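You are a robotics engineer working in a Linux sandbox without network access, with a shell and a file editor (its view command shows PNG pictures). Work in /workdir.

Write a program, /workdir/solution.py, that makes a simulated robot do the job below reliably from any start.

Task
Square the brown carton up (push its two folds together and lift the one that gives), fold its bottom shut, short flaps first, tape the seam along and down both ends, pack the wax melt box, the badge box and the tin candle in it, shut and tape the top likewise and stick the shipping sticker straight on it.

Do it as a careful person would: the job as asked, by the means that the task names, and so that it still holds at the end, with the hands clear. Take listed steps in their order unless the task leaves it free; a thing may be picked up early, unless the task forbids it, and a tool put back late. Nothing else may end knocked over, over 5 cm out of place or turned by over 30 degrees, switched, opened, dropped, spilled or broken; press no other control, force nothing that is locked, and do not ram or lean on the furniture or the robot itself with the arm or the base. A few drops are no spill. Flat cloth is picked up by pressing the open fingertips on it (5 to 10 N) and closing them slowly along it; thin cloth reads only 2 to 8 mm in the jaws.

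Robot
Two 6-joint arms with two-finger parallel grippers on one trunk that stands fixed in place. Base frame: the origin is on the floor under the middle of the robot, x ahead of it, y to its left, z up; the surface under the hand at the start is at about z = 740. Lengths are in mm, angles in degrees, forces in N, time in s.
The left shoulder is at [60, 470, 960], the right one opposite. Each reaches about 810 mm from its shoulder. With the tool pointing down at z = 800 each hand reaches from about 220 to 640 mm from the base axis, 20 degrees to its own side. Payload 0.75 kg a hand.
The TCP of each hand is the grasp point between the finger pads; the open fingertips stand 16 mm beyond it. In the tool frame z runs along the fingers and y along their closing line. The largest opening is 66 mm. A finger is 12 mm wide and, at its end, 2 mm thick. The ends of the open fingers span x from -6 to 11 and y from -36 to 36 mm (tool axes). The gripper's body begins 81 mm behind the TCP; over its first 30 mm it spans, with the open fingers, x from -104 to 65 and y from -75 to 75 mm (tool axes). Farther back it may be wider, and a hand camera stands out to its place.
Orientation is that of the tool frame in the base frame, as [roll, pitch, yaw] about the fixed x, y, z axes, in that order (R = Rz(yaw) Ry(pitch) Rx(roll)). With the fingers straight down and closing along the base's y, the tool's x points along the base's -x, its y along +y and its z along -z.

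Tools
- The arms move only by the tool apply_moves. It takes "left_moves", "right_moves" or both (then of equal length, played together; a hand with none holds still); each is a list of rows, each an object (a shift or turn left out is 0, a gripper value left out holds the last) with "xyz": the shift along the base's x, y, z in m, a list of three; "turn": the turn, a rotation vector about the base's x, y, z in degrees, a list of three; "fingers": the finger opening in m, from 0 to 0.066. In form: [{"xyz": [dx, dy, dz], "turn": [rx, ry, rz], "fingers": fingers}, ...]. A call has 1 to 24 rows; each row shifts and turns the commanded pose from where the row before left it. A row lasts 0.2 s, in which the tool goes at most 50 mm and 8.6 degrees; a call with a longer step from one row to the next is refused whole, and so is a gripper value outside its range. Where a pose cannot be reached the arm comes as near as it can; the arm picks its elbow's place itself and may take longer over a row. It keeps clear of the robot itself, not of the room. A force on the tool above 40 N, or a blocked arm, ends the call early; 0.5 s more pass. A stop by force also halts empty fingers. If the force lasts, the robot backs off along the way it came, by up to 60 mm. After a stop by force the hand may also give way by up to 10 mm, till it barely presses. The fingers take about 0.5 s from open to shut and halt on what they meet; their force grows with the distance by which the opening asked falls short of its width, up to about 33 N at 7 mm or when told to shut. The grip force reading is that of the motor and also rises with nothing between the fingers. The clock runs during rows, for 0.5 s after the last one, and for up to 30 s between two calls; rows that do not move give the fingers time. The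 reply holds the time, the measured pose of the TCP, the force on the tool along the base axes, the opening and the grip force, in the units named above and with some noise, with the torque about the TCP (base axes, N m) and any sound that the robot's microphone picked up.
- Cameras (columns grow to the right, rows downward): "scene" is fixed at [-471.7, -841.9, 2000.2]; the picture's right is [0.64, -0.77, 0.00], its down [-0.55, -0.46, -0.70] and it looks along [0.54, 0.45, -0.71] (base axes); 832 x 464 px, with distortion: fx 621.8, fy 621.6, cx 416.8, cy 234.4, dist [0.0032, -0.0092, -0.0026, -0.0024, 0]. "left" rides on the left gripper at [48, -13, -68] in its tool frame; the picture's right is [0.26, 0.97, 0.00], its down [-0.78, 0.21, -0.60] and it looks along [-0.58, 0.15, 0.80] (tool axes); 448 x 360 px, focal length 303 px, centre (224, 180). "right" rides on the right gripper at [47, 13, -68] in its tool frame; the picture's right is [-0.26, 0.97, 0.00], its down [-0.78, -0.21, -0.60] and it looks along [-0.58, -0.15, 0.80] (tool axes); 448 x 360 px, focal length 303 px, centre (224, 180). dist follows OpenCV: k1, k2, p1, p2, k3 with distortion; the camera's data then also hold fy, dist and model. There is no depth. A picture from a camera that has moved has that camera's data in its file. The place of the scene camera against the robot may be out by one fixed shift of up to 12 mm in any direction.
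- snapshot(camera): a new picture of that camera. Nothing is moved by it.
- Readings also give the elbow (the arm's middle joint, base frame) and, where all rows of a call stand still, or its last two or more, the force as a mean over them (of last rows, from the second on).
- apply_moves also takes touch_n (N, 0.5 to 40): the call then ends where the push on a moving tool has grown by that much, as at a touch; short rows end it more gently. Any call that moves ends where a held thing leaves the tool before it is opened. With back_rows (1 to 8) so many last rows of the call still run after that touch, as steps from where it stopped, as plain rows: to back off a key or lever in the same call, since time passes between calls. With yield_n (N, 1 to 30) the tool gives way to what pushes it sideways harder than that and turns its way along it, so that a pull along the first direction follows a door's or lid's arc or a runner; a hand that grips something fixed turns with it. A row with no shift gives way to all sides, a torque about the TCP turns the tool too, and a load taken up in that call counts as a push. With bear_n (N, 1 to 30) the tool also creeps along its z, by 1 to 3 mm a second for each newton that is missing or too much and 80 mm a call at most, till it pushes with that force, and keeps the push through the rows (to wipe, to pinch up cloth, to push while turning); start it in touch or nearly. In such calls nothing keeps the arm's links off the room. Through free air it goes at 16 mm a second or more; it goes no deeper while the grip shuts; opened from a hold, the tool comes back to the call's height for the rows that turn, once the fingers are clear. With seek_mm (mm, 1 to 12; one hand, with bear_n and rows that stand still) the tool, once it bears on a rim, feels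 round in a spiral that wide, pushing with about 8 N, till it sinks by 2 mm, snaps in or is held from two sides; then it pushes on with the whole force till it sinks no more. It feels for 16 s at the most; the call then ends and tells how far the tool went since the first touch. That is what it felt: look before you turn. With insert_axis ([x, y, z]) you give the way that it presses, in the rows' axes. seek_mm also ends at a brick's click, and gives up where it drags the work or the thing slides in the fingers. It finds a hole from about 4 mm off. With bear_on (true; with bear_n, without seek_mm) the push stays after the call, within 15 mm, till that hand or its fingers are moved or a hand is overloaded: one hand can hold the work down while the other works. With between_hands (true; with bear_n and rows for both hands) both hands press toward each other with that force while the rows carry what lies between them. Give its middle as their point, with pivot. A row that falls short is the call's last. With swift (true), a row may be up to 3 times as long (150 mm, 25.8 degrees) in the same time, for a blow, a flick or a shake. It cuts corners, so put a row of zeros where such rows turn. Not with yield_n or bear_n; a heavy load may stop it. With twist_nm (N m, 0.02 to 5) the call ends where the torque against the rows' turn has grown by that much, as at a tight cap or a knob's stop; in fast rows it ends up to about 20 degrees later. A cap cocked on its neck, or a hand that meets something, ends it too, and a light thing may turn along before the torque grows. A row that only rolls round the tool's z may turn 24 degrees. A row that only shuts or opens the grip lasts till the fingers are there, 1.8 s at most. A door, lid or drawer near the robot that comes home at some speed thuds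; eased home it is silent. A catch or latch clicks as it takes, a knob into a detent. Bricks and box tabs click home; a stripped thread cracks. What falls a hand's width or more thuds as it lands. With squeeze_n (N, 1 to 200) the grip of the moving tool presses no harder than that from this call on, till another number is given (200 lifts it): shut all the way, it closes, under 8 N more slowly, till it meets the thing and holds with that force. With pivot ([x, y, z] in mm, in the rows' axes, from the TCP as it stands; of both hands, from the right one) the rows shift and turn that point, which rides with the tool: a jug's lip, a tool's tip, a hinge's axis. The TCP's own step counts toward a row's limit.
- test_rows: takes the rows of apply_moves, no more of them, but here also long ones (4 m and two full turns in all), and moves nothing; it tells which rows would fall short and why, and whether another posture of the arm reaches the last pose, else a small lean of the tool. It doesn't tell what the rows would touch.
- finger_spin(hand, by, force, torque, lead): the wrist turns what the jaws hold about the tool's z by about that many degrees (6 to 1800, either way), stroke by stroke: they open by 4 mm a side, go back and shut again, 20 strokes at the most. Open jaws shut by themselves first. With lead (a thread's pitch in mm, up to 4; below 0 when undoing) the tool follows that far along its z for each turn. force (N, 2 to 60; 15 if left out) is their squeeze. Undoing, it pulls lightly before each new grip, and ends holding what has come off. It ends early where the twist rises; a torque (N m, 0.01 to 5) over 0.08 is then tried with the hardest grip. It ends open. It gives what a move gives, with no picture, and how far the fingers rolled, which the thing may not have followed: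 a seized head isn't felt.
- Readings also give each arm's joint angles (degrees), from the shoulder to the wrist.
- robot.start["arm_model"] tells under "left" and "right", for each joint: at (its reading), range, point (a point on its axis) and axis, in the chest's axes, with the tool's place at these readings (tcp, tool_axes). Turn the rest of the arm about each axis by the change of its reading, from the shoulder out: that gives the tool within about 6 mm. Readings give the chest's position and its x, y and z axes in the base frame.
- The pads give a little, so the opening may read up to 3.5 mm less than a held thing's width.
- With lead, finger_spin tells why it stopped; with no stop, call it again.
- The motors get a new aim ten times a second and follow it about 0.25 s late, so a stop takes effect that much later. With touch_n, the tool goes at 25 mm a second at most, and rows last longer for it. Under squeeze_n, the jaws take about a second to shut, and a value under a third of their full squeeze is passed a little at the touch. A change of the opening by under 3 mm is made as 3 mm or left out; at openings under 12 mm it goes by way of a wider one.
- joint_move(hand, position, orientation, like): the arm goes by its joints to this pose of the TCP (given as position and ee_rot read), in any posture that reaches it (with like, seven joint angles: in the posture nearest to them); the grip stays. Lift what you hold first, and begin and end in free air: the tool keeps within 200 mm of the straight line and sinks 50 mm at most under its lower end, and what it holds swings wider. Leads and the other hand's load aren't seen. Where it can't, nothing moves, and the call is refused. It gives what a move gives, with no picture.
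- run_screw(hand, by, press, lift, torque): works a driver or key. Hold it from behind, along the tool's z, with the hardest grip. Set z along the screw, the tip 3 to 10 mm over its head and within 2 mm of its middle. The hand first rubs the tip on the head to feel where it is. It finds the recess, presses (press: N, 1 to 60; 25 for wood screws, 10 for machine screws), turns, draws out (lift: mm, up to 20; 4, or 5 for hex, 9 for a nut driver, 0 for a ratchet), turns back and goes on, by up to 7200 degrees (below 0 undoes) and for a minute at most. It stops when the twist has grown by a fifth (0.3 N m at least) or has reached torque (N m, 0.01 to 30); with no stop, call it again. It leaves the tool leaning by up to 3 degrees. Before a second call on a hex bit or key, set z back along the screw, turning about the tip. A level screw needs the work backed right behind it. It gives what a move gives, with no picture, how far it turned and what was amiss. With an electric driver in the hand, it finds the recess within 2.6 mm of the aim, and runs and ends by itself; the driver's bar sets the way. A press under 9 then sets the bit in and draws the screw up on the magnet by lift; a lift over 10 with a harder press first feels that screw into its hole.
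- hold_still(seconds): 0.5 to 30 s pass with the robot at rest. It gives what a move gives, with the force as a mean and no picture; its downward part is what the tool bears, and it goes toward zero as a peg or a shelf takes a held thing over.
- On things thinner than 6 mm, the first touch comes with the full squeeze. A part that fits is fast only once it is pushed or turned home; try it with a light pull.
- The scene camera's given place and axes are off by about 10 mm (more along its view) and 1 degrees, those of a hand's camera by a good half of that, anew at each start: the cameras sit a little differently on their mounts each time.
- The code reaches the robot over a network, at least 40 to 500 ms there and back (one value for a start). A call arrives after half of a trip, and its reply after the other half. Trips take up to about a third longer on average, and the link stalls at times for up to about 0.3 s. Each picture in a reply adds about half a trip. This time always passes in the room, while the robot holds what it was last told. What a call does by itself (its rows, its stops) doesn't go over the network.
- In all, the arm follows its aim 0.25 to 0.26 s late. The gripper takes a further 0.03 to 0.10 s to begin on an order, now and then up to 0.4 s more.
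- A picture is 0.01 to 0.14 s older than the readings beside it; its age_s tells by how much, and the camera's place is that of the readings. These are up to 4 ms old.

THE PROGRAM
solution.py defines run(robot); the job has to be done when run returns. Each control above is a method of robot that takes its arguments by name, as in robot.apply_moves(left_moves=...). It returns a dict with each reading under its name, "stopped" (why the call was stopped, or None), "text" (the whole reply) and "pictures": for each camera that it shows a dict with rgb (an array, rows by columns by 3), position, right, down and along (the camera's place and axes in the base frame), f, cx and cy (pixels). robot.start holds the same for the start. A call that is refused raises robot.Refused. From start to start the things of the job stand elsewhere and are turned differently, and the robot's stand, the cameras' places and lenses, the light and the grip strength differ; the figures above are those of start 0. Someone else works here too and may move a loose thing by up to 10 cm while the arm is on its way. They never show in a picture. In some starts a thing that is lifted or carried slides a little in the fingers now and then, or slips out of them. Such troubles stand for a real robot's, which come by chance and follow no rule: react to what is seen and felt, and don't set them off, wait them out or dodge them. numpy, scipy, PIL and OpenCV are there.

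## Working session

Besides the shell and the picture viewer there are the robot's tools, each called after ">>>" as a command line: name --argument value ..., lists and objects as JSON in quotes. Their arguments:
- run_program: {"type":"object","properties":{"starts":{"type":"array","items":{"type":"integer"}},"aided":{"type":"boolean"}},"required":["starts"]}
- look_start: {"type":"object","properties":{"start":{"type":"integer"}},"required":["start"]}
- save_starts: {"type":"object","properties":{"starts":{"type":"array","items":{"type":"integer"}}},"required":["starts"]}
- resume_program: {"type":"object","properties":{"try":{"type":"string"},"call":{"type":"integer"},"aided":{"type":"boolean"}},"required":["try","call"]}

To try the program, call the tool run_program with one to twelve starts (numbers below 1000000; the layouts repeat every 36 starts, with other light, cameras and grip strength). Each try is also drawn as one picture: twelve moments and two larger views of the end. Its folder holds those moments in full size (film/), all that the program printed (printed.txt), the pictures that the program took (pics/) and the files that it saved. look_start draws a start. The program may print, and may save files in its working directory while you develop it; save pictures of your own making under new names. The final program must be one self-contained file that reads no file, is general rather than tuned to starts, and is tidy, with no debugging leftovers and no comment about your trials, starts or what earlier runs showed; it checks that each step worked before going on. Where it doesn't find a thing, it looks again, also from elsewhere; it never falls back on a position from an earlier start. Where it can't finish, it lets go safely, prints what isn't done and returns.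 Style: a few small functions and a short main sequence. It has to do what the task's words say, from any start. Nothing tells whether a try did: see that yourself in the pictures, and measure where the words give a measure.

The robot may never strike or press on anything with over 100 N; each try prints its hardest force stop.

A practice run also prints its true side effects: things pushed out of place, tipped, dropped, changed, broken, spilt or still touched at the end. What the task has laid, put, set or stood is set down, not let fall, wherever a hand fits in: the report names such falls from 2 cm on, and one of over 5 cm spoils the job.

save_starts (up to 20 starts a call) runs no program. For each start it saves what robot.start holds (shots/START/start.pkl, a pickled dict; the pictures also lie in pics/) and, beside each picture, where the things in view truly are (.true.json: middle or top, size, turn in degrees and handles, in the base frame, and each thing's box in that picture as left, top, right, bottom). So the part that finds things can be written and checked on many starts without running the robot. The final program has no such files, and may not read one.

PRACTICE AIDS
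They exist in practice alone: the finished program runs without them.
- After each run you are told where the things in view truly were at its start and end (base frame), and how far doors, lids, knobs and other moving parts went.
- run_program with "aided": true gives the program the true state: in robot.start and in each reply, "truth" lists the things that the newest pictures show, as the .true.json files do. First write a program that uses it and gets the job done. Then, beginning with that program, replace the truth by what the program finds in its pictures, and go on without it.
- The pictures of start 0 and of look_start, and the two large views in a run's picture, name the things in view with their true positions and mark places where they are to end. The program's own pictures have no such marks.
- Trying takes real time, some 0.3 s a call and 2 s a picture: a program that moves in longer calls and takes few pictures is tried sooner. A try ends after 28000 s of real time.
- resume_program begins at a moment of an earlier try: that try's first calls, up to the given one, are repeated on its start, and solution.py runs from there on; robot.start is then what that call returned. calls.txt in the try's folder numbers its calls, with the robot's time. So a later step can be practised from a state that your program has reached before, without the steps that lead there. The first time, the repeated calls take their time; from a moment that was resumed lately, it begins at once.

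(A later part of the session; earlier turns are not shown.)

```bash
cd /workdir; cat src/p9_main.py tools/dev.py; cat tools/bd tools/st
```

```text
# ---------------------------------------------------------------- the job

def clear_the_bench(job):
    job.repeat(slide_gun, GUN_PARKING)
    for good in sorted(job.goods, key=lambda good: norm(good.pose.p - job.rig.left.shoulder)):
        job.repeat(park, good)


def pack_all(job):
    for good in job.goods:
        job.repeat(pack, good)


STEPS = {"finding the things": lambda job: job.repeat(find_everything, tries=1),
         "clearing the bench": clear_the_bench,
         "squaring the carton up": lambda job: job.repeat(square_up),
         "standing it bottom up": lambda job: job.repeat(stand_on_end),
         "folding the bottom shut": lambda job: job.repeat(shut_flaps, STANDING_PLACES),
         "taping the bottom": lambda job: job.repeat(tape, tries=5),
         "turning the carton over": lambda job: job.repeat(turn_over),
         "opening the top out": lambda job: job.repeat(open_out),
         "packing the goods": pack_all,
         "folding the top shut": lambda job: job.repeat(shut_flaps, PACKING_PLACES),
         "taping the top": lambda job: job.repeat(tape, tries=5),
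         "sticking the sticker on": lambda job: job.repeat(label),
         "putting the tape gun back": lambda job: job.repeat(slide_gun, job.gun_place, tries=9)}


def run(robot):
    job, names = Job(robot), list(STEPS)
    for k, name in enumerate(names):
        try:
            STEPS[name](job)
        except Trouble as trouble:
            print(f"Stopped, as {trouble}. Not done: {', '.join(names[k:])}.")
            return
    print("The carton is packed, taped and labelled.")

# ================================================================ DEV
import pickle, base64, time, traceback, sys
np.set_printoptions(precision=1, suppress=True, linewidth=220)
_LOG=None; SHOTS=[]; TRUTH={}; CALLS=[0]; STATES={}
def log(*a):
    global _LOG
    if _LOG is None: _LOG=open('log.txt','w')
    print(*a,file=_LOG,flush=True)
class Spy:
    def __init__(s,r): s.r=r; s.start=r.start; s.Refused=r.Refused; s.last=r.start; s.note(r.start)
    def note(s,r):
        s.truth={t['name'].replace('brown carton ',''):t for t in r.get('truth') or []}; TRUTH.update(s.truth)
    def __getattr__(s,n):
        if n.startswith('__'): raise AttributeError(n)
        def f(**k):
            try: r=getattr(s.r,n)(**k)
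            except s.Refused as e: log('      ! REFUSED',n,str(e)[:120]); raise
            CALLS[0]+=1; s.note(r)
            if n!='snapshot': s.last=r
            s.extra=[l for l in r['text'].split('\n') if not l.startswith(('left_','right_','chest','time','stops so')) and 'joints allow' not in l]
            if n!='snapshot' and s.extra: log('      !',' | '.join(s.extra)[:200])
            return r
        return f
def _caller(n=1):
    f=sys._getframe(2); names=[]
    while f and len(names)<n:
        if f.f_code.co_name not in('go','grip','move','_move','<lambda>','<listcomp>','<genexpr>','run','look','_view'): names.append(f.f_code.co_name)
        f=f.f_back
    return '<'.join(names)
I=lambda v:' '.join(str(int(round(x))) for x in v)
F1=lambda v:' '.join('%.1f'%x for x in v)
_m=Rig.move
def _move(s,paths,*a,**k):
    try: _m(s,paths,*a,**k)
    finally:
        for arm in paths: log(f'[{CALLS[0]}]',_caller(),arm.name[0],F1(arm.pose.p),'e',F1(-arm.lag),'F',I(arm.force),'P',I(arm.goal.push),('Mz %.2f roller '%(arm.pose.R[:,2]@arm.torque)+I(on_carton(arm.pose.p+arm.pose.R@arm.tool)) if arm.weight else ''),'op',arm.opening,'q',I(arm.q))
Rig.move=_move
_j=Rig.jump
def _jump(s,arm,q,*a,**k):
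    _j(s,arm,q,*a,**k); log(f'[{CALLS[0]}] jump',arm.name[0],I(arm.pose.p),'q',I(arm.q))
Rig.jump=_jump
def _view(s,arm=None):
    name=arm.name if arm else 'scene'; pic=s.robot.snapshot(camera=name)['pictures'][name]; v=View(s,arm,pic); v.truth=dict(s.robot.truth); v.n=CALLS[0]
    cv2.imwrite(f'v{v.n:03d}_{name}.png',pic['rgb'][...,::-1])
    SHOTS.append(dict(n=v.n,cam=name,pic={k:x for k,x in pic.items() if k!='rgb'},q=v.q,truth=v.truth,by=_caller(2),opening=arm.opening if arm else None,poses=[(a.pose.p,a.pose.R) for a in s.arms]))
    pickle.dump(dict(shots=SHOTS,cal=[(a.offsets,a.shift,tuple(a.mount[:2]),tuple(a.given_mount[:2])) for a in s.arms],scene=s.scene_error,
        tones={(a.name if a else 'scene'):t for a,t in s.table_tones.items()},fingers=[None if a.finger_mask is None else np.packbits(a.finger_mask>0) for a in s.arms]),open('shots.pkl','wb'))
    return v
Rig.view=_view
def true_carton(T):
    ths=[T[n]['now'] if n!='back wall' else 180-T[n]['now'] for n in ('left wall','right wall','back wall') if n in T]
    if not ths: return None
    th=ths[0]; e=vec(cosd(th),0,sind(th)); H=[vec(-105,0,0),vec(105,0,0),vec(105,0,0)+150*e,vec(-105,0,0)+150*e]; M=[];W=[]; fl={}
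    for k,n in enumerate(['front','right','back','left']):
        d=unit(H[(k+1)%4]-H[k]); c=(H[k]+H[(k+1)%4])/2+1.75*np.cross([0,1,0],d); key='brown carton' if k==0 else n+' wall'
        if key in T: M.append(c); W.append(T[key]['centre'])
        for end,sg in (('top',1),('bottom',-1)):
            t=T.get(f'{n} {end} flap')
            if t: M.append(c+sg*vec(0,(51,47)[k%2],0)); W.append(t['pivot']); fl[n[0]+end[0]]=round(t['now'])
    if len(M)<3: return None
    M=np.array(M);W=np.array(W); R=Rotation.align_vectors(W-W.mean(0),M-M.mean(0))[0].as_matrix(); c=W.mean(0)-R@M.mean(0)+R@(75*e)
    return f"{F1(c)} az {bearing(R[:,0]):.1f} uz {R[2,0]:.2f} vz {R[2,1]:.2f} th {th:.0f} "+' '.join(f'{k}={v}' for k,v in fl.items())
def union(views):
    T={}
    for v in views: T.update(v.truth)
    return T
_fc=fit_carton
def fit_carton(views,guesses,*a,**k):
    t=time.time(); c,q=_fc(views,guesses,*a,**k)
    log(f'  ## [{CALLS[0]}] {_caller()} {c.stance} {F1(c[:4])} flaps {I(c[4:8])} q {q:.2f} ({time.time()-t:.0f}s) | true',true_carton(union(views))); return c,q
QS=[]; _bf=best_fit
def best_fit(*a,**k):
    r=_bf(*a,**k); QS.append(r[1]); return r
_loc=Thing.locate
def _locate(s,views,*a,**k):
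    QS.clear()
    ok=_loc(s,views,*a,**k); t=union(views).get({'tape gun':'red tape gun','sticker':'label feeder'}.get(s.name,s.name))
    log(f'  ## [{CALLS[0]}] {_caller()} {s.name}',F1([*s.pose.p[:2],bearing(s.pose.R[:,0])]) if ok else 'NOT FOUND',F1(10*np.array(QS[-2:])),'| true',t and (t['centre'],t['yaw'],t['tilt'])); return ok
Thing.locate=_locate
_ti=Trouble.__init__
def _tinit(s,*a): _ti(s,*a); log('  ## TROUBLE',*a)
Trouble.__init__=_tinit
JOB=None
def on_carton(p): c=JOB.carton; d=p-c.at(0,0,0); return vec(d@c.u,d@c.w,d[2])
def true_gun(t,Rg):
    hv=np.array(t['handles'][0])-t['centre']
    def f(x):
        R=rotation(x)@Rg
        return np.r_[R@vec(-89,-17,0)-hv,np.degrees(np.arccos(R[2,2]))-t['tilt'],x*.1]
    R=rotation(least_squares(f,np.zeros(3)).x)@Rg
    return t['centre']+R@ROLLER,R
_sh=see_hold
def see_hold(job):
    n=len(SHOTS); P=job.rig.right.pose; h=hold=slipped(0,SWIVEL)
    try: h=_sh(job); return h
    finally:
        T={}
        for s in SHOTS[n:]: T.update(s['truth'])
        g0,g1=P.carry(hold.inverse()),P.carry(h.inverse()); t=T.get('red tape gun')
        log('  ## hold: roller nominal',F1(on_carton(g0.p+g0.R@ROLLER)),'fit',F1(on_carton(g1.p+g1.R@ROLLER)),'raw',F1(FITS[-2][0]) if len(FITS[-2][0])==5 else '',[round(f[1],2) for f in FITS if len(f[0])==5][-1:],'true',t and (F1(on_carton(true_gun(t,g0.R)[0])),F1(rotvec(g0.R.T@true_gun(t,g0.R)[1]))))
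FITS=[]; _fit=fit
def fit(*a,**k):
    r=_fit(*a,**k); FITS.append(r); return r
_it=is_taped
def is_taped(job):
    r=_it(job); log('  ## taped',r); return r
_st=shows_tape
def shows_tape(*a):
    r=_st(*a); log('  ## shows',''.join(str(int(x)) for x in r),''.join(str(int(x)) for x in sum(_st(*a[:-1],t/10)*1 for t in range(1,10)))); return r
_ip=is_packed
def is_packed(job,good):
    r=_ip(job,good); t=SHOTS[-1]['truth'].get(good.name); log('  ## packed',good.name,r,'q %.2f'%QS[-1],'true',t and (I(on_carton(vec(*t['centre']))),round(t['yaw']-job.carton.angle),t['tilt'])); return r
_so=sticker_on
def sticker_on(job):
    r=_so(job); t=union(job.views).get('shipping sticker'); log('  ## sticker',r,'q %.2f'%QS[-1],'true',t and (I(on_carton(vec(*t['centre']))),round(t['yaw']-job.carton.angle),t['tilt'])); return r
def enc(o,job):
    if isinstance(o,(Pose,Carton)): return ('@',type(o).__name__,[enc(x,job) for x in o])
    if isinstance(o,Thing): return ('@','thing',o.name)
    if isinstance(o,Arm): return ('@','arm',o.name)
    if isinstance(o,View): return None
    if isinstance(o,list): return [enc(x,job) for x in o]
    if isinstance(o,dict): return ('@','dict',[(enc(k,job),enc(v,job)) for k,v in o.items()])
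    if isinstance(o,np.ndarray) and o.size>10000: return ('@','mask',np.packbits(o>0))
    return o
def dec(o,job):
    if isinstance(o,list): return [dec(x,job) for x in o]
    if isinstance(o,tuple) and o and isinstance(o[0],str) and o[0]=='@':
        k,v=o[1:]
        if k=='thing': return [t for t in things(job) if t.name==v][0]
        if k=='arm': return getattr(job.rig,v)
        if k=='dict': return {dec(a,job):dec(b,job) for a,b in v}
        if k=='mask': return np.float32(np.unpackbits(v).reshape(360,448))
        return globals()[k](*[dec(x,job) for x in v])
    return o
things=lambda job:(*job.goods,job.gun,job.feeder)
def objs(job): return [job,job.rig,*job.rig.arms,*things(job)]
SKIP={'rig','robot','goods','gun','feeder','left','right','arms','views','home','parts','solids','colours','size','period','own_colours','faces'}
def save(job,name):
    import zlib
    STATES[name]=(CALLS[0],base64.b64encode(zlib.compress(pickle.dumps([{k:enc(v,job) for k,v in o.__dict__.items() if k not in SKIP} for o in objs(job)]))).decode())
    pickle.dump(STATES,open('states.pkl','wb'))
def restore(job):
    import zlib
    CALLS[0]=STATE[0]
    for o,d in zip(objs(job),pickle.loads(zlib.decompress(base64.b64decode(STATE[1])))): o.__dict__.update({k:dec(v,job) for k,v in d.items()})
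def begin(robot):
    spy=Spy(robot)
    if STATE: spy.start=dict(spy.start,pictures={h:dict(position=[0,0,0],along=[0,0,1],right=[1,0,0]) for h in('left','right')})
    global JOB
    job=JOB=Job(spy)
    if STATE: restore(job)
    if LATER:
        CALLS[0]=LATER; job.rig.take(robot.start); job.expect()
        for a in job.rig.arms: a.settle()
    return job
NAMES='find_everything clear_the_bench erect stand shut_bottom tape_bottom flip flare fill shut_top tape_top sticker gun_back'.split()
_rep=Job.repeat
def _repeat(s,step,*a,**k):
    def f(*b):
        try: return step(*b)
        except Trouble: raise
        except Exception: log('  ## EXCEPTION',traceback.format_exc()[-900:]); raise
    return _rep(s,f,*a,**k)
Job.repeat=_repeat
def run(robot):
    job=begin(robot); t0=time.time()
    for name,step in list(zip(NAMES,STEPS.values()))[NAMES.index(FIRST) if FIRST else 0:NAMES.index(LAST)+1 if LAST else None]:
        save(job,name); log(f'==== {name} call {CALLS[0]} real {time.time()-t0:.0f} sim {job.rig.robot.last["time"]}')
        try: step(job)
        except Exception: log('==== FAILED',traceback.format_exc()[-700:]); print('FAILED',name)
        else: continue
        if name not in('fill','tape_top','sticker') and not(name=='tape_bottom' and not job.guesses and seam_is_taped(job,job.carton).mean()>.7): return
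    save(job,'end'); log(f'==== end call {CALLS[0]} real {time.time()-t0:.0f} sim {job.rig.robot.last["time"]}')
#!/usr/bin/env python3
# bd [last=STEP] [from=RUN:STEP[:ASSTEP]] [x=file]
import sys,glob,pickle
o=dict(a.split('=') for a in sys.argv[1:]); st=first=None
if 'from' in o:
    r,first,*as_=o['from'].split(':'); d=sorted(glob.glob(f'/workdir/runs/{r}*'))[0]; st=pickle.load(open(d+'/states.pkl','rb'))[first]; first=(as_ or [first])[0]; print('resume',d.split('/')[-1],'call',st[0])
s=''.join(open(f).read() for f in sorted(glob.glob('/workdir/src/p*.py')))
s+=f"\nSTATE={st!r}\nFIRST={first!r}\nLAST={o.get('last')!r}\nLATER={o.get('later')}\n"+open('/workdir/tools/dev.py').read()
if 'x' in o: s+=open(f"/workdir/tools/{o['x']}.py").read()
compile(s,'solution.py','exec'); open('/workdir/solution.py','w').write(s)
#!/bin/bash
# st RUN STEP [pattern]: the log of one step
sed -n "/^==== $2/,/^==== [^F]/p" /workdir/runs/$1/log.txt | sed -n '1p;2,${/^==== [a-z]/q;p}' | grep -E "${3:-##|====|!}" | sed 's/ *(\([0-9]*\)s) / /; s/^ *//' | cut -c1-${W:-200}
```

```bash
cd /workdir; cat src/p6_goods.py; cat tools/ed.py; cat tools/rips.py
```

```text
# ---------------------------------------------------------------- the goods

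PACKING = {  # its place along the seam and above the floor, the hand's lean, and the grip's offset to the leaning side
    "wax melt box": (46, 0, 18, 24), "badge box": (-48, 0, 7, -26), "tin candle": (2, 32, 16, 0)}
PARKING = [(x, y) for y in range(185, 400, 35) for x in range(265, 590 if y > 310 else 450, 35)]
TIGHT_PARKING = [(x, y) for y in range(175, 420, 15) for x in range(245, 590 if y > 310 else 450, 15)]
HANDING_OVER = [(x, y) for y in (0, 50, -50) for x in (310, 370, 260)]


def carrying_path(good, start, turn, lean, offset, way, tilt=0):
    """From above the good to above the end of the way, whose x axes point to the side that the hand leans to."""
    grasp = Pose((offset - 10 * sind(lean)) * X + (good.size[2] / 2 - 14) * UP, rotation(tilt * X) @ frame(leaning(X, lean), X))
    pick = start.carry(Pose(ZERO, rotation(turn * UP))).carry(grasp)
    way = [pose.carry(grasp) for pose in way]
    over = pick.moved(max(100, way[0].p[2] - pick.p[2] - 20) * UP)
    return [pick.moved(100 * UP).opened(OPEN), pick, over, *way]


def packed_pose(good, carton):
    along, height = PACKING[good.name][:2]
    return on_table(*carton.at(along, 0, 0)[:2], carton.angle + 180, 2 * BOARD + height + good.size[2] / 2)


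def packing_paths(good, start, carton):
    along, height, lean, offset = PACKING[good.name]
    end = packed_pose(good, carton)
    inside = end.moved(-10 * (along > 20) * carton.u)
    over = inside.moved((185 - height) * UP)
    way = [over.moved(170 * Y), over, inside.moved(30 * UP), end.moved(12 * UP), end.moved(-1.5 * UP)]
    return [carrying_path(good, start, turn, lean, offset, way) for turn in range(0, 360, good.period)]


def leeway(arm, path, obstacles, tight=None):
    """The lesser of the hand's room at the pick, or at the tight poses, and the arm's ease along the path."""
    parts = [part for pose in tight or path[1:2] for part in placed(pose, HAND_PARTS)]
    x, _, z = cloud(parts).T
    room = min(gap(obstacles, parts), np.maximum(x - PLATFORM_FRONT, z - PLATFORM_TOP).min() + 3)
    return min(room, arm.best_posture(path)[0]) if room > 4 else room - 50


def carry(job, arm, good, path):
    rig, before = job.rig, good.pose
    rig.enter({arm: path})
    good.locate([rig.view(arm), rig.view()])
    shift, turn = good.pose.p - before.p, wrap(rotvec(good.pose.R @ before.R.T)[2], good.period)
    if norm(shift) > 12 or abs(turn) > 7 and good.period > 90:
        raise Trouble(f"the {good.name} has been moved")
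    rig.go(arm, path[1].moved(shift + 40 * UP), free=True)
    rig.go(arm, path[1].moved(shift), step=15, touch_n=18)
    rig.take_hold(arm, good.size[1], squeeze=12)
    try:
        rig.go(arm, *path[2:-2], step=25, free=True)
        rig.check_hold(arm, good.size[1])
    except Trouble:
        rig.retrace(arm, path[1:-2])
        raise
    rig.strive(arm, *path[-2:], step=6)
    rig.grip(arm, good.size[1] + 10)
    rig.go(arm, *path[-2:2:-1], step=25)
    rig.leave(arm)


def parking_ways(job, good, obstacles):
    """The left hand parks the good; or else the right hand passes it on, or one of them first brings it nearer."""
    left, right = job.rig.arms

    def way(arm, end, turn, lean, tilt=0):
        return arm, end, carrying_path(good, good.pose, turn, lean, 0, [end.moved(z * UP) for z in (100, 12, -1.5)], tilt)

    def roomy(end, margin=25):
        on_top = end.p[0] > job.rig.table_front + 35 and end.p[1] < job.rig.table_left - 35
        return on_top and gap(obstacles, placed(end, good.solids)) > margin

    for arm, places, margin in ((left, PARKING, 25), (right, HANDING_OVER, 25), (left, TIGHT_PARKING, 12)):
        ends = [good.lying(x, y, side) for x, y in sorted(places, key=lambda xy: norm(good.pose.p[:2] - xy))
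                for side in (180, 135 * arm.side, 90 * arm.side, 45 * arm.side)]
        fitting = (end for end in ends if roomy(end, margin) and (arm is right or readiness(job, good, end, obstacles) >= 10))
        ends = list(itertools.islice(fitting, 4))
        for lean, tilt in ((0, 0), (15, 0), (30, 0), (45, 0), (0, 13), (0, -13)):
            yield from (way(arm, end, turn, lean, tilt) for end in ends for turn in range(0, 360, good.period))
    for skew, arm, distance in itertools.product((0, 20, -20), (left, right), (120, 80, 170)):
        x, y, _ = good.pose.p + distance * heading(bearing(arm.shoulder - good.pose.p))
        for turn, lean in itertools.product(range(skew, 340, good.period), (15, 30, 45, 60)):
            end = good.lying(x, y, bearing(good.pose.R[:, 0]) + turn)
            if roomy(end):
                yield way(arm, end, turn, lean)


def readiness(job, good, pose, obstacles):
    carton = Carton(*PACKING_PLACES[0], stance="upright")
    return max(leeway(job.rig.left, path, obstacles) for path in packing_paths(good, pose, carton))


def park(job, good):
    """Puts it out of the carton's way, where the left hand can take it later."""
    job.find(good)
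    obstacles = job.obstacles(but=good)
    if good.pose.p[1] > (160 if job.carton.stance == "lying" else 0) and readiness(job, good, good.pose, obstacles) >= 7:
        return True
    arm, end, path = choose(parking_ways(job, good, obstacles), lambda way: leeway(way[0], way[2], obstacles, way[2][1::4]), 8)
    carry(job, arm, good, path)
    good.pose = end


def share_inside(view, good, carton):
    """How much of the good's colour shows inside the carton, however dim, against all that could."""
    shown = cv2.medianBlur(sum(paint(view)[name] for name in good.colours), 5) > .5
    inside = outline(view, placed(carton.pose, [block(ZERO, (206, 146, 96))]))[1]
    return (shown * inside).sum() / (outline(view, placed(packed_pose(good, carton), good.faces[0]))[1].sum() + 1)


def is_packed(job, good):
    views = (view for eye in (-25, 10) for view in look(job.rig, job.rig.left, job.carton.at(eye, 0, 240), job.carton.pose.p))
    return any(share_inside(view, good, job.carton) > .12 for view in views)


def pack(job, good):
    left = job.rig.left
    if good in job.packed:
        if is_packed(job, good):
            return True
        job.packed.remove(good)
    job.repeat(drag, PACKING_PLACES)
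    job.repeat(park, good)
    obstacles = job.obstacles(but=good)
    path = choose(packing_paths(good, good.pose, job.carton), lambda path: leeway(left, path, obstacles), 12)
    job.packed.append(good)
    job.expect()
    carry(job, left, good, path)
def sub(f,a,b):
    import glob
    f=glob.glob(f'/workdir/src/{f}_*.py')[0] if '/' not in f else f
    s=open(f).read(); assert s.count(a)==1,(f,a[:60],s.count(a)); open(f,'w').write(s.replace(a,b))
def redo(f,name,new):
    """replace a top-level def/class (or indented method if name starts with spaces)"""
    import glob,re
    f=glob.glob(f'/workdir/src/{f}_*.py')[0] if '/' not in f else f
    L=open(f).read().split('\n'); ind=len(name)-len(name.lstrip()); pre=' '*ind
    i=[k for k,l in enumerate(L) if l.startswith((pre+'def '+name.strip()+'(',pre+'class '+name.strip()))]; assert len(i)==1,(f,name,i); i=i[0]; j=i+1
    while j<len(L) and (not L[j].strip() or len(L[j])-len(L[j].lstrip())>ind): j+=1
    while not L[j-1].strip(): j-=1
    open(f,'w').write('\n'.join(L[:i]+(new.strip('\n').split('\n') if new else [])+L[j+(0 if new else 2-ind//4):]))
import glob,re,sys
# far end (f) or near end (n): per step u/true w/z/Mz/op, * = rip, ! = snap
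end=sys.argv[2] if len(sys.argv)>2 else 'f'
for f in sorted(glob.glob('runs/0[6-9]*/log.txt')+glob.glob('runs/1*/log.txt')):
    if f<'runs/'+sys.argv[1]: continue
    L=open(f).read().split('\n'); step=''; seq=None; dw=0
    for i,l in enumerate(L):
        if l.startswith('===='): step=l.split()[1]
        m=re.search(r"## hold.*fit (\S+) (\S+) (\S+) raw.*true \('(\S+) (\S+)",l)
        if m: dw=float(m[5])-float(m[2])
        if '## hold' in l: seq=[];pend=''
        elif seq is not None:
            if 'heard' in l: pend+='*'*l.count('rip')+'!'*l.count('snap')
            m=re.search(r'\] roll r.*P (\S+) .*Mz (\S+) roller (\S+) (\S+) (\S+) op (\S+)',l)
            if m:
                u,w,z=map(float,m.groups()[2:5])
                if z<-3 and (u>0)==(end=='f') or pend and abs(u)>90 and (u>0)==(end=='f'): seq.append(f"{abs(u):.0f},{w+dw:.0f},{z:.0f},{abs(float(m[2]))*100:.0f}"+pend)
                pend=''
            if '## taped' in l or 'TROUBLE' in l:
                print(f[5:-8].replace('start',''),step[5:8],' '.join(seq[:int(sys.argv[3]) if len(sys.argv)>3 else 9]),l.split()[-1]); seq=None
```

View /workdir/runs/090_start17/film.png

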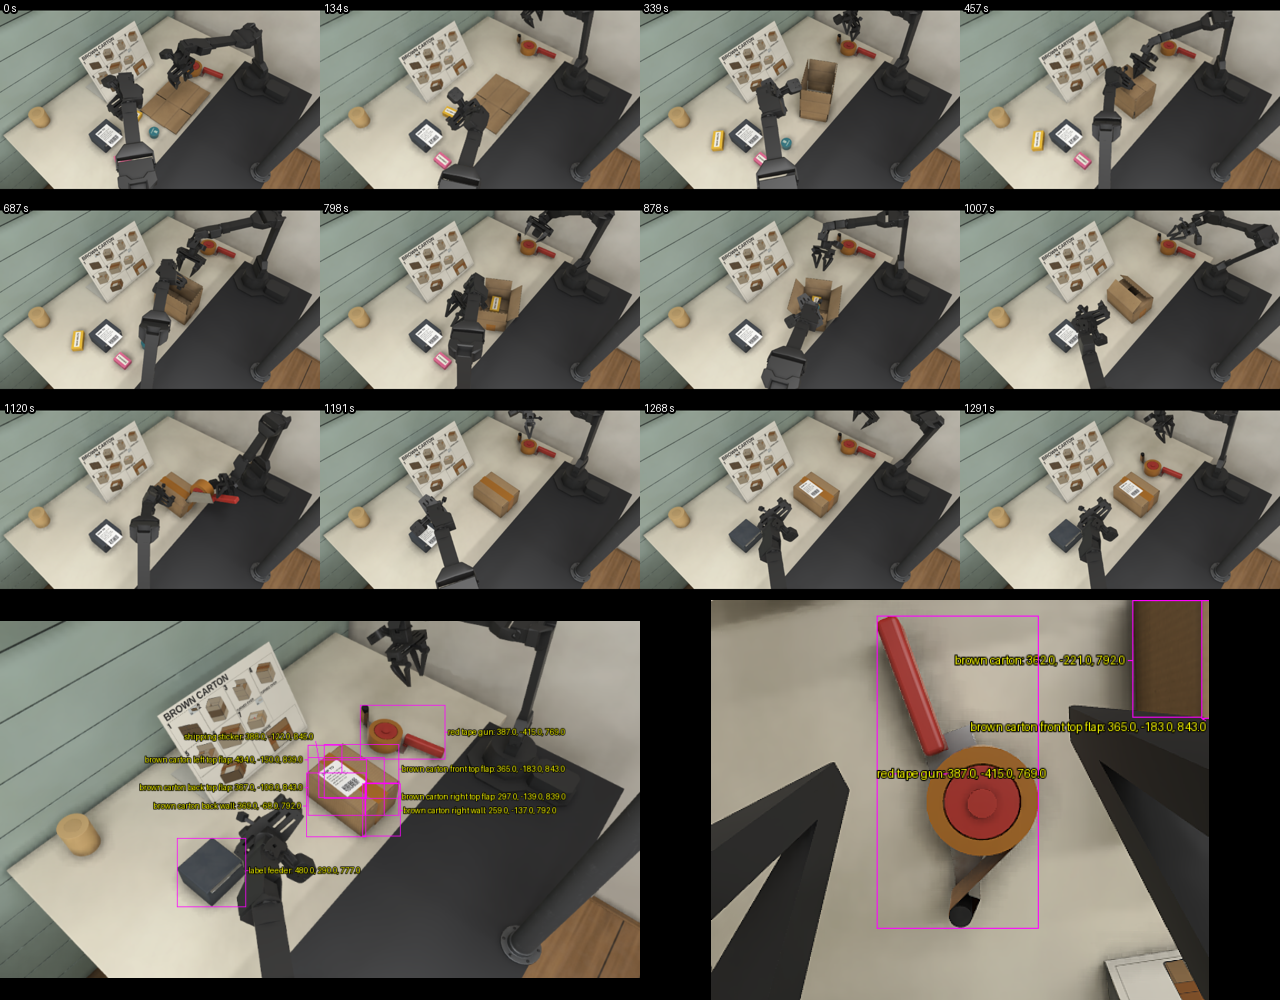

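```bash
cd /workdir; W=150 tools/st 090_start17 tape_top 'roll|heard|##' | sed 's/ q .*//; s/\] roll r [0-9. -]* e/] e/' | head -90
```

```text
## taped False
## [589] see_carton upright 366.9 -145.1 -3.9 92.0 flaps 50 88 45 88
## taped False
## [592] look_at tape gun 423.8 -648.0 5.1 8.8 | true ([417.0, -648.0, 769.0], 5.0, 0)
## [596] grasp_gun tape gun 420.2 -650.2 5.5 9.4 | true ([417.0, -648.0, 769.0], 5.0, 0)
[602] tape r 515.3 -133.9 1022.1 e -2.1 1.4 -0.5 F -3 -1 -4 P 0 0 0 Mz 0.16 roller 135 2 -20 op 21.6
## hold: roller nominal 134.8 2.2 -20.4 fit 135.3 5.7 -25.1 raw  [np.float64(0.87)] true ('132.9 9.2 -25.7', '-1.1 1.9 -1.3')
[610] run_gun r 509.4 -135.0 994.6 e 2.4 -0.4 -2.4 F 4 2 -6 P 0 0 0 Mz 0.10 roller 131 0 -52 op 21.6
! heard: rip
[611] e -11.5 9.5 -2.1 F 8 1 -6 P -9 1 0 Mz -0.64 roller 112 7 -52 op 22.5
! heard: snap, rip
[612] e -14.9 13.1 -2.5 F 8 2 -6 P -9 1 0 Mz -0.64 roller 107 6 -52 op 22.5
[613] e -15.4 14.5 -4.4 F 7 2 -7 P -9 1 0 Mz -0.57 roller 107 3 -52 op 22.7
! heard: snap, rip
[614] e -16.1 11.9 -3.2 F 7 1 -6 P -9 1 0 Mz -0.58 roller 106 -1 -39 op 22.7
[615] e -14.4 10.8 -5.2 F 7 2 -6 P -9 1 0 Mz -0.54 roller 105 -2 -29 op 22.7
[616] e -13.5 10.4 -6.1 F 8 1 -6 P -9 1 0 Mz -0.44 roller 106 -1 -19 op 22.7
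[617] e -13.3 10.5 -5.6 F 7 1 -6 P -9 1 0 Mz -0.42 roller 106 0 -11 op 22.7
[618] e -12.2 9.8 -4.4 F 5 1 -6 P -7 0 0 Mz -0.08 roller 105 0 -4 op 22.7
[619] e -10.7 7.6 -2.6 F 4 2 -6 P -5 0 -1 Mz 0.00 roller 107 -1 4 op 22.3
[620] e -3.6 2.4 -1.0 F 5 1 -6 P -1 0 0 Mz 0.14 roller 108 -4 14 op 21.8
[621] e 0.7 0.7 0.7 F 4 1 -6 P 0 0 0 Mz 0.21 roller 95 -3 15 op 21.6
! heard: snap, rip
[622] e -1.0 -0.2 -0.3 F 3 0 -1 P 0 0 -7 Mz 0.02 roller 94 -4 13 op 21.6
[623] e -2.0 -1.0 -2.9 F 3 1 1 P 0 0 -11 Mz -0.29 roller 92 -5 13 op 21.6
! heard: rip
[624] e -2.0 -2.0 -3.2 F 3 1 1 P 0 0 -11 Mz -0.35 roller 80 -3 13 op 21.8
! heard: rip
[625] e -2.1 -1.9 -3.1 F 4 1 1 P 0 0 -11 Mz -0.31 roller 67 -1 12 op 21.6
! heard: rip
[629] e -1.9 -1.7 -4.4 F 3 1 1 P 0 0 -11 Mz -0.34 roller 45 0 12 op 21.6
! heard: rip, rip
[630] e -3.0 -1.3 -3.9 F 2 1 0 P 0 0 -11 Mz -0.30 roller 10 2 11 op 21.6
! heard: rip, rip
[631] e -2.0 -1.3 -4.0 F 3 2 -1 P 0 0 -11 Mz -0.28 roller -20 1 10 op 21.6
! heard: rip
[632] e -1.1 -1.0 -2.5 F 2 2 -3 P 0 0 -11 Mz -0.23 roller -51 1 10 op 21.6
! heard: rip
[633] e -0.4 -1.0 -2.4 F 3 2 -3 P 0 0 -11 Mz -0.25 roller -82 0 10 op 21.6
! heard: rip
[634] e 0.2 -1.0 -2.9 F 1 2 1 P 0 0 -11 Mz -0.34 roller -95 1 9 op 21.6
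[635] e 1.7 -1.2 -2.7 F 1 1 2 P 0 0 -11 Mz -0.29 roller -106 -1 9 op 21.6
[636] e 0.1 0.2 -2.2 F 0 1 -2 P 0 0 -6 Mz 0.38 roller -123 3 2 op 21.6
[637] e -0.8 0.5 3.3 F 0 0 -2 P 0 0 -1 Mz 0.35 roller -129 4 6 op 21.6
[638] e 2.6 0.8 2.9 F 0 0 -2 P 1 0 0 Mz 0.37 roller -125 0 -6 op 21.6
! heard: rip
[639] e 19.8 0.9 4.0 F -5 0 0 P 10 -1 0 Mz 0.78 roller -104 -9 -10 op 23.9
[640] e 21.6 0.1 3.0 F -6 -2 -2 P 10 -1 0 Mz 0.80 roller -102 -6 -15 op 23.9
[641] e 22.8 0.0 1.6 F -4 0 -3 P 10 -1 0 Mz 0.75 roller -101 -3 -25 op 23.9
[642] e 23.6 0.3 3.5 F -4 -1 -1 P 10 -1 0 Mz 0.70 roller -99 0 -31 op 23.9
[643] e 24.9 -0.4 3.4 F -4 -1 -1 P 10 -1 0 Mz 0.71 roller -98 0 -40 op 23.9
[644] e 25.7 -0.7 3.5 F -4 0 0 P 10 -1 0 Mz 0.72 roller -96 1 -47 op 23.9
[645] e 21.3 -0.7 2.6 F -1 -2 -8 P 7 0 0 Mz 0.32 roller -97 3 -46 op 24.1
[646] e 19.2 -0.5 3.6 F -1 0 -6 P 7 0 0 Mz 0.26 roller -97 4 -45 op 24.1
[647] e 17.6 -1.6 5.7 F -3 0 -7 P 7 0 0 Mz 0.36 roller -99 2 -44 op 24.1
[648] e 14.7 -1.5 6.0 F -3 0 -6 P 7 0 0 Mz 0.38 roller -102 3 -44 op 23.9
[649] e 11.8 -1.7 6.6 F -4 0 -5 P 7 0 0 Mz 0.47 roller -105 3 -44 op 23.9
[650] strive r 170.9 -108.4 992.6 e 1.0 0.9 1.9 F 1 3 -7 P 0 0 0 Mz 0.17 roller -123 6 -40 op 24.1
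[651] strive r 166.2 -110.7 1071.2 e -3.7 -1.4 1.5 F 0 0 -7 P 0 0 0 Mz 0.19 roller -127 3 38 op 24.1
! heard: snap
[658] strive r 319.2 -278.5 1075.1 e -1.9 0.6 0.2 F -2 0 -4 P 0 0 0 Mz 0.13 roller 9 -170 36 op 23.9
[659] strive r 444.7 -546.7 987.3 e 0.0 0.9 1.3 F -2 1 -2 P 0 0 0 Mz 0.07 roller 92 -411 -60 op 23.9
[660] strive r 436.2 -558.0 976.8 e -0.5 1.3 1.5 F -2 2 -3 P 0 0 0 Mz 0.13 roller 102 -459 -65 op 23.9
[661] strive r 428.7 -570.5 959.2 e 0.1 0.7 2.0 F -1 2 -3 P 0 0 0 Mz 0.18 roller 118 -504 -69 op 23.9
[662] strive r 420.9 -584.5 937.1 e 0.5 -1.3 4.2 F -2 3 1 P 0 0 0 Mz 0.01 roller 143 -542 -70 op 23.7
[663] strive r 413.0 -596.1 907.3 e 0.7 -0.6 4.4 F -3 2 0 P 0 0 0 Mz -0.02 roller 167 -568 -73 op 22.7
[664] strive r 404.9 -608.7 880.3 e 0.7 -0.8 3.5 F -3 2 -1 P 0 0 0 Mz 0.04 roller 189 -584 -72 op 22.5
[665] strive r 395.9 -621.6 851.7 e -0.2 -1.1 3.4 F -3 2 0 P 0 0 0 Mz 0.05 roller 208 -591 -70 op 22.3
[666] strive r 389.6 -636.6 823.8 e 1.6 -3.2 4.2 F 2 -3 -4 P 0 0 0 Mz 0.09 roller 226 -589 -67 op 22.1
[667] strive r 381.3 -650.6 796.9 e 1.1 -4.2 4.5 F 3 -3 -3 P 0 0 0 Mz 0.08 roller 237 -577 -66 op 21.8
[668] strive r 374.0 -664.1 772.2 e 1.6 -4.6 4.1 F 4 -2 -4 P 0 0 0 Mz 0.14 roller 241 -556 -68 op 21.8
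[669] strive r 367.0 -677.2 754.3 e 2.3 -4.6 5.3 F 4 -3 -4 P 0 0 0 Mz 0.10 roller 238 -531 -70 op 21.8
## [677] see_carton upright 367.8 -145.4 -4.1 91.8 flaps 90 90 90 90
## shows 11111111111111 77777777777777
## shows 111 554
## taped True
```

```bash
cd /workdir; python3 tools/rips.py 085 f 12 | cut -c1-260
```

```text
085_0 bot 116,9,-55,67 112,10,-55,77 110,7,-55,82 106,5,-44,78* 105,5,-31,79* 104,5,-20,78 104,4,-12,73* 104,3,-6,13 107,-4,11,32* False
085_0 bot 113,11,-52,71 110,10,-53,70 108,9,-52,72 105,7,-41,76* 103,5,-29,72* 103,5,-17,68* 103,5,-10,69 99,0,12,2* True
085_16 bot 116,7,-53,77* 113,5,-53,79 113,2,-52,77 113,0,-41,70* 113,-1,-28,62 113,0,-17,69* 113,0,-11,66 101,-7,9,40* True
085_16 top 114,4,-51,77* 110,3,-52,77 109,-0,-51,74 109,-3,-41,70* 109,-3,-29,62 109,-3,-18,59* 109,-2,-9,63 98,-6,10,5* True
085_24 bot 110,14,-54,65* 107,14,-54,62 107,10,-53,55 106,6,-40,55* 106,5,-30,50 106,7,-18,51 106,9,-10,47 94,1,8,28* one
085_3 bot  one
085_3 bot 115,15,-53,63 110,14,-53,68 108,13,-53,73 105,10,-41,72* 104,8,-30,68* 104,9,-17,68* 104,9,-10,67 102,3,14,5* False
085_3 bot 116,10,-53,66 112,10,-52,74 108,8,-52,75 104,5,-40,74 104,5,-29,68* 104,4,-19,71* 104,5,-10,71 100,-2,12,3* fingers
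085_33 bot 115,7,-52,73* 114,6,-52,77 113,4,-52,75 112,0,-39,78* 112,-1,-27,66 112,0,-17,55* 112,-2,-9,61 100,-6,11,48* True
085_33 top 115,8,-51,78* 112,8,-51,82 110,6,-51,79 110,2,-39,77* 110,-0,-29,65 110,-0,-16,66* 110,2,-9,64 92,-4,10,22* True
089_13 bot 114,18,-54,60 109,17,-54,61* 108,16,-55,68 108,12,-41,69 107,12,-30,53* 107,12,-19,55 107,12,-12,53 93,8,11,0* True
089_13 top 112,18,-52,62 108,16,-53,66 104,14,-53,70 101,11,-43,70* 100,12,-31,63 100,11,-21,65* 99,10,-13,67 93,8,12,6* True
089_15 bot 110,19,-53,59 105,17,-53,62 101,15,-52,65 98,13,-41,59* 97,12,-29,63 97,13,-18,54* 96,13,-11,52 94,4,13,3* True
089_15 top 108,14,-54,59 103,12,-54,60 101,10,-54,66 94,7,-43,63* 94,7,-33,52 94,7,-21,57 94,7,-13,57 end
089_17 bot 111,13,-52,59 106,11,-52,61 103,9,-52,68 100,7,-40,65* 98,5,-29,63* 98,6,-18,54* 98,6,-11,63 95,-1,15,8* True
089_17 top 109,19,-52,60 103,16,-53,65 100,13,-53,69 95,10,-42,65 94,9,-29,60* 94,9,-20,65 94,11,-11,53 end
090_17 bot 111,15,-51,61* 108,14,-51,63 107,11,-51,59 106,6,-40,45 106,4,-29,46 106,5,-16,45 106,5,-9,44 103,11,-53,68** 103,10,-53,67 102,9,-53,68 100,6,-40,65 100,7,-29,52 True
090_17 top 112,10,-52,64* 107,10,-52,64*! 107,6,-52,57 106,2,-39,58*! 105,1,-29,54 106,2,-19,44 106,3,-11,42 105,3,-4,8 94,-1,13,2*! True
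090_24 bot 111,10,-53,56 107,9,-53,62* 105,6,-51,60 103,3,-41,38 103,4,-28,48 103,3,-19,46 103,4,-12,45 103,7,-52,64** 102,7,-53,66 102,6,-53,62 100,3,-41,62* 100,4,-28,58 True
090_3 bot 114,9,-53,68 110,9,-53,74 107,7,-53,73 104,4,-42,77* 103,3,-29,76* 103,4,-18,72* 103,4,-11,74 99,-3,15,29* True
090_3 top 112,4,-52,72* 108,4,-53,71*! 108,2,-53,62 108,-4,-40,70*! 108,-4,-30,55 108,-4,-19,59* 108,-2,-11,57 94,-6,12,2* True
090_34 bot 109,21,-53,48 102,19,-53,49 100,15,-53,55 97,12,-41,50 95,13,-29,48 95,13,-19,48 95,14,-11,43 94,16,-50,32 94,16,-50,38 94,16,-50,50 90,15,-42,49 88,16,-31,54 False
090_34 bot 107,20,-53,48 101,18,-53,50 99,13,-53,50 96,13,-41,52 95,13,-28,50 95,13,-18,49 95,12,-11,47 95,15,-50,35 94,15,-51,45 94,15,-51,50 91,14,-43,54 88,14,-31,53 end
090_34 bot 109,17,-53,45* 105,15,-53,45 105,10,-52,44 105,7,-40,44 105,8,-28,36 105,7,-16,30 105,8,-9,40 101,13,-52,54 99,12,-53,53 96,11,-54,54 91,12,-44,49 89,15,-30,54 False
090_34 bot 108,22,-53,46 102,20,-54,52 100,15,-54,51 97,13,-44,54 95,15,-30,51 95,15,-19,49 95,15,-11,50 94,17,-52,30 94,17,-52,38 94,17,-52,51 89,15,-45,51 88,17,-31,50 end
090_34 bot 108,21,-52,50 102,19,-53,46 100,16,-52,50 99,13,-41,50 97,14,-30,50 96,14,-19,50 97,14,-11,48 96,15,-51,35 96,15,-51,49 96,15,-51,51 92,14,-43,51 90,17,-30,50 end
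090_8 bot 116,5,-53,68* 114,4,-53,77 114,3,-52,77 114,-0,-40,71* 113,1,-27,61 113,1,-17,57* 113,1,-10,59 92,-4,10,29* True
090_8 top 113,4,-53,80* 111,4,-53,77 110,2,-53,70 110,-2,-41,65* 110,-4,-29,62 110,-2,-18,55* 110,-2,-11,57 True
```

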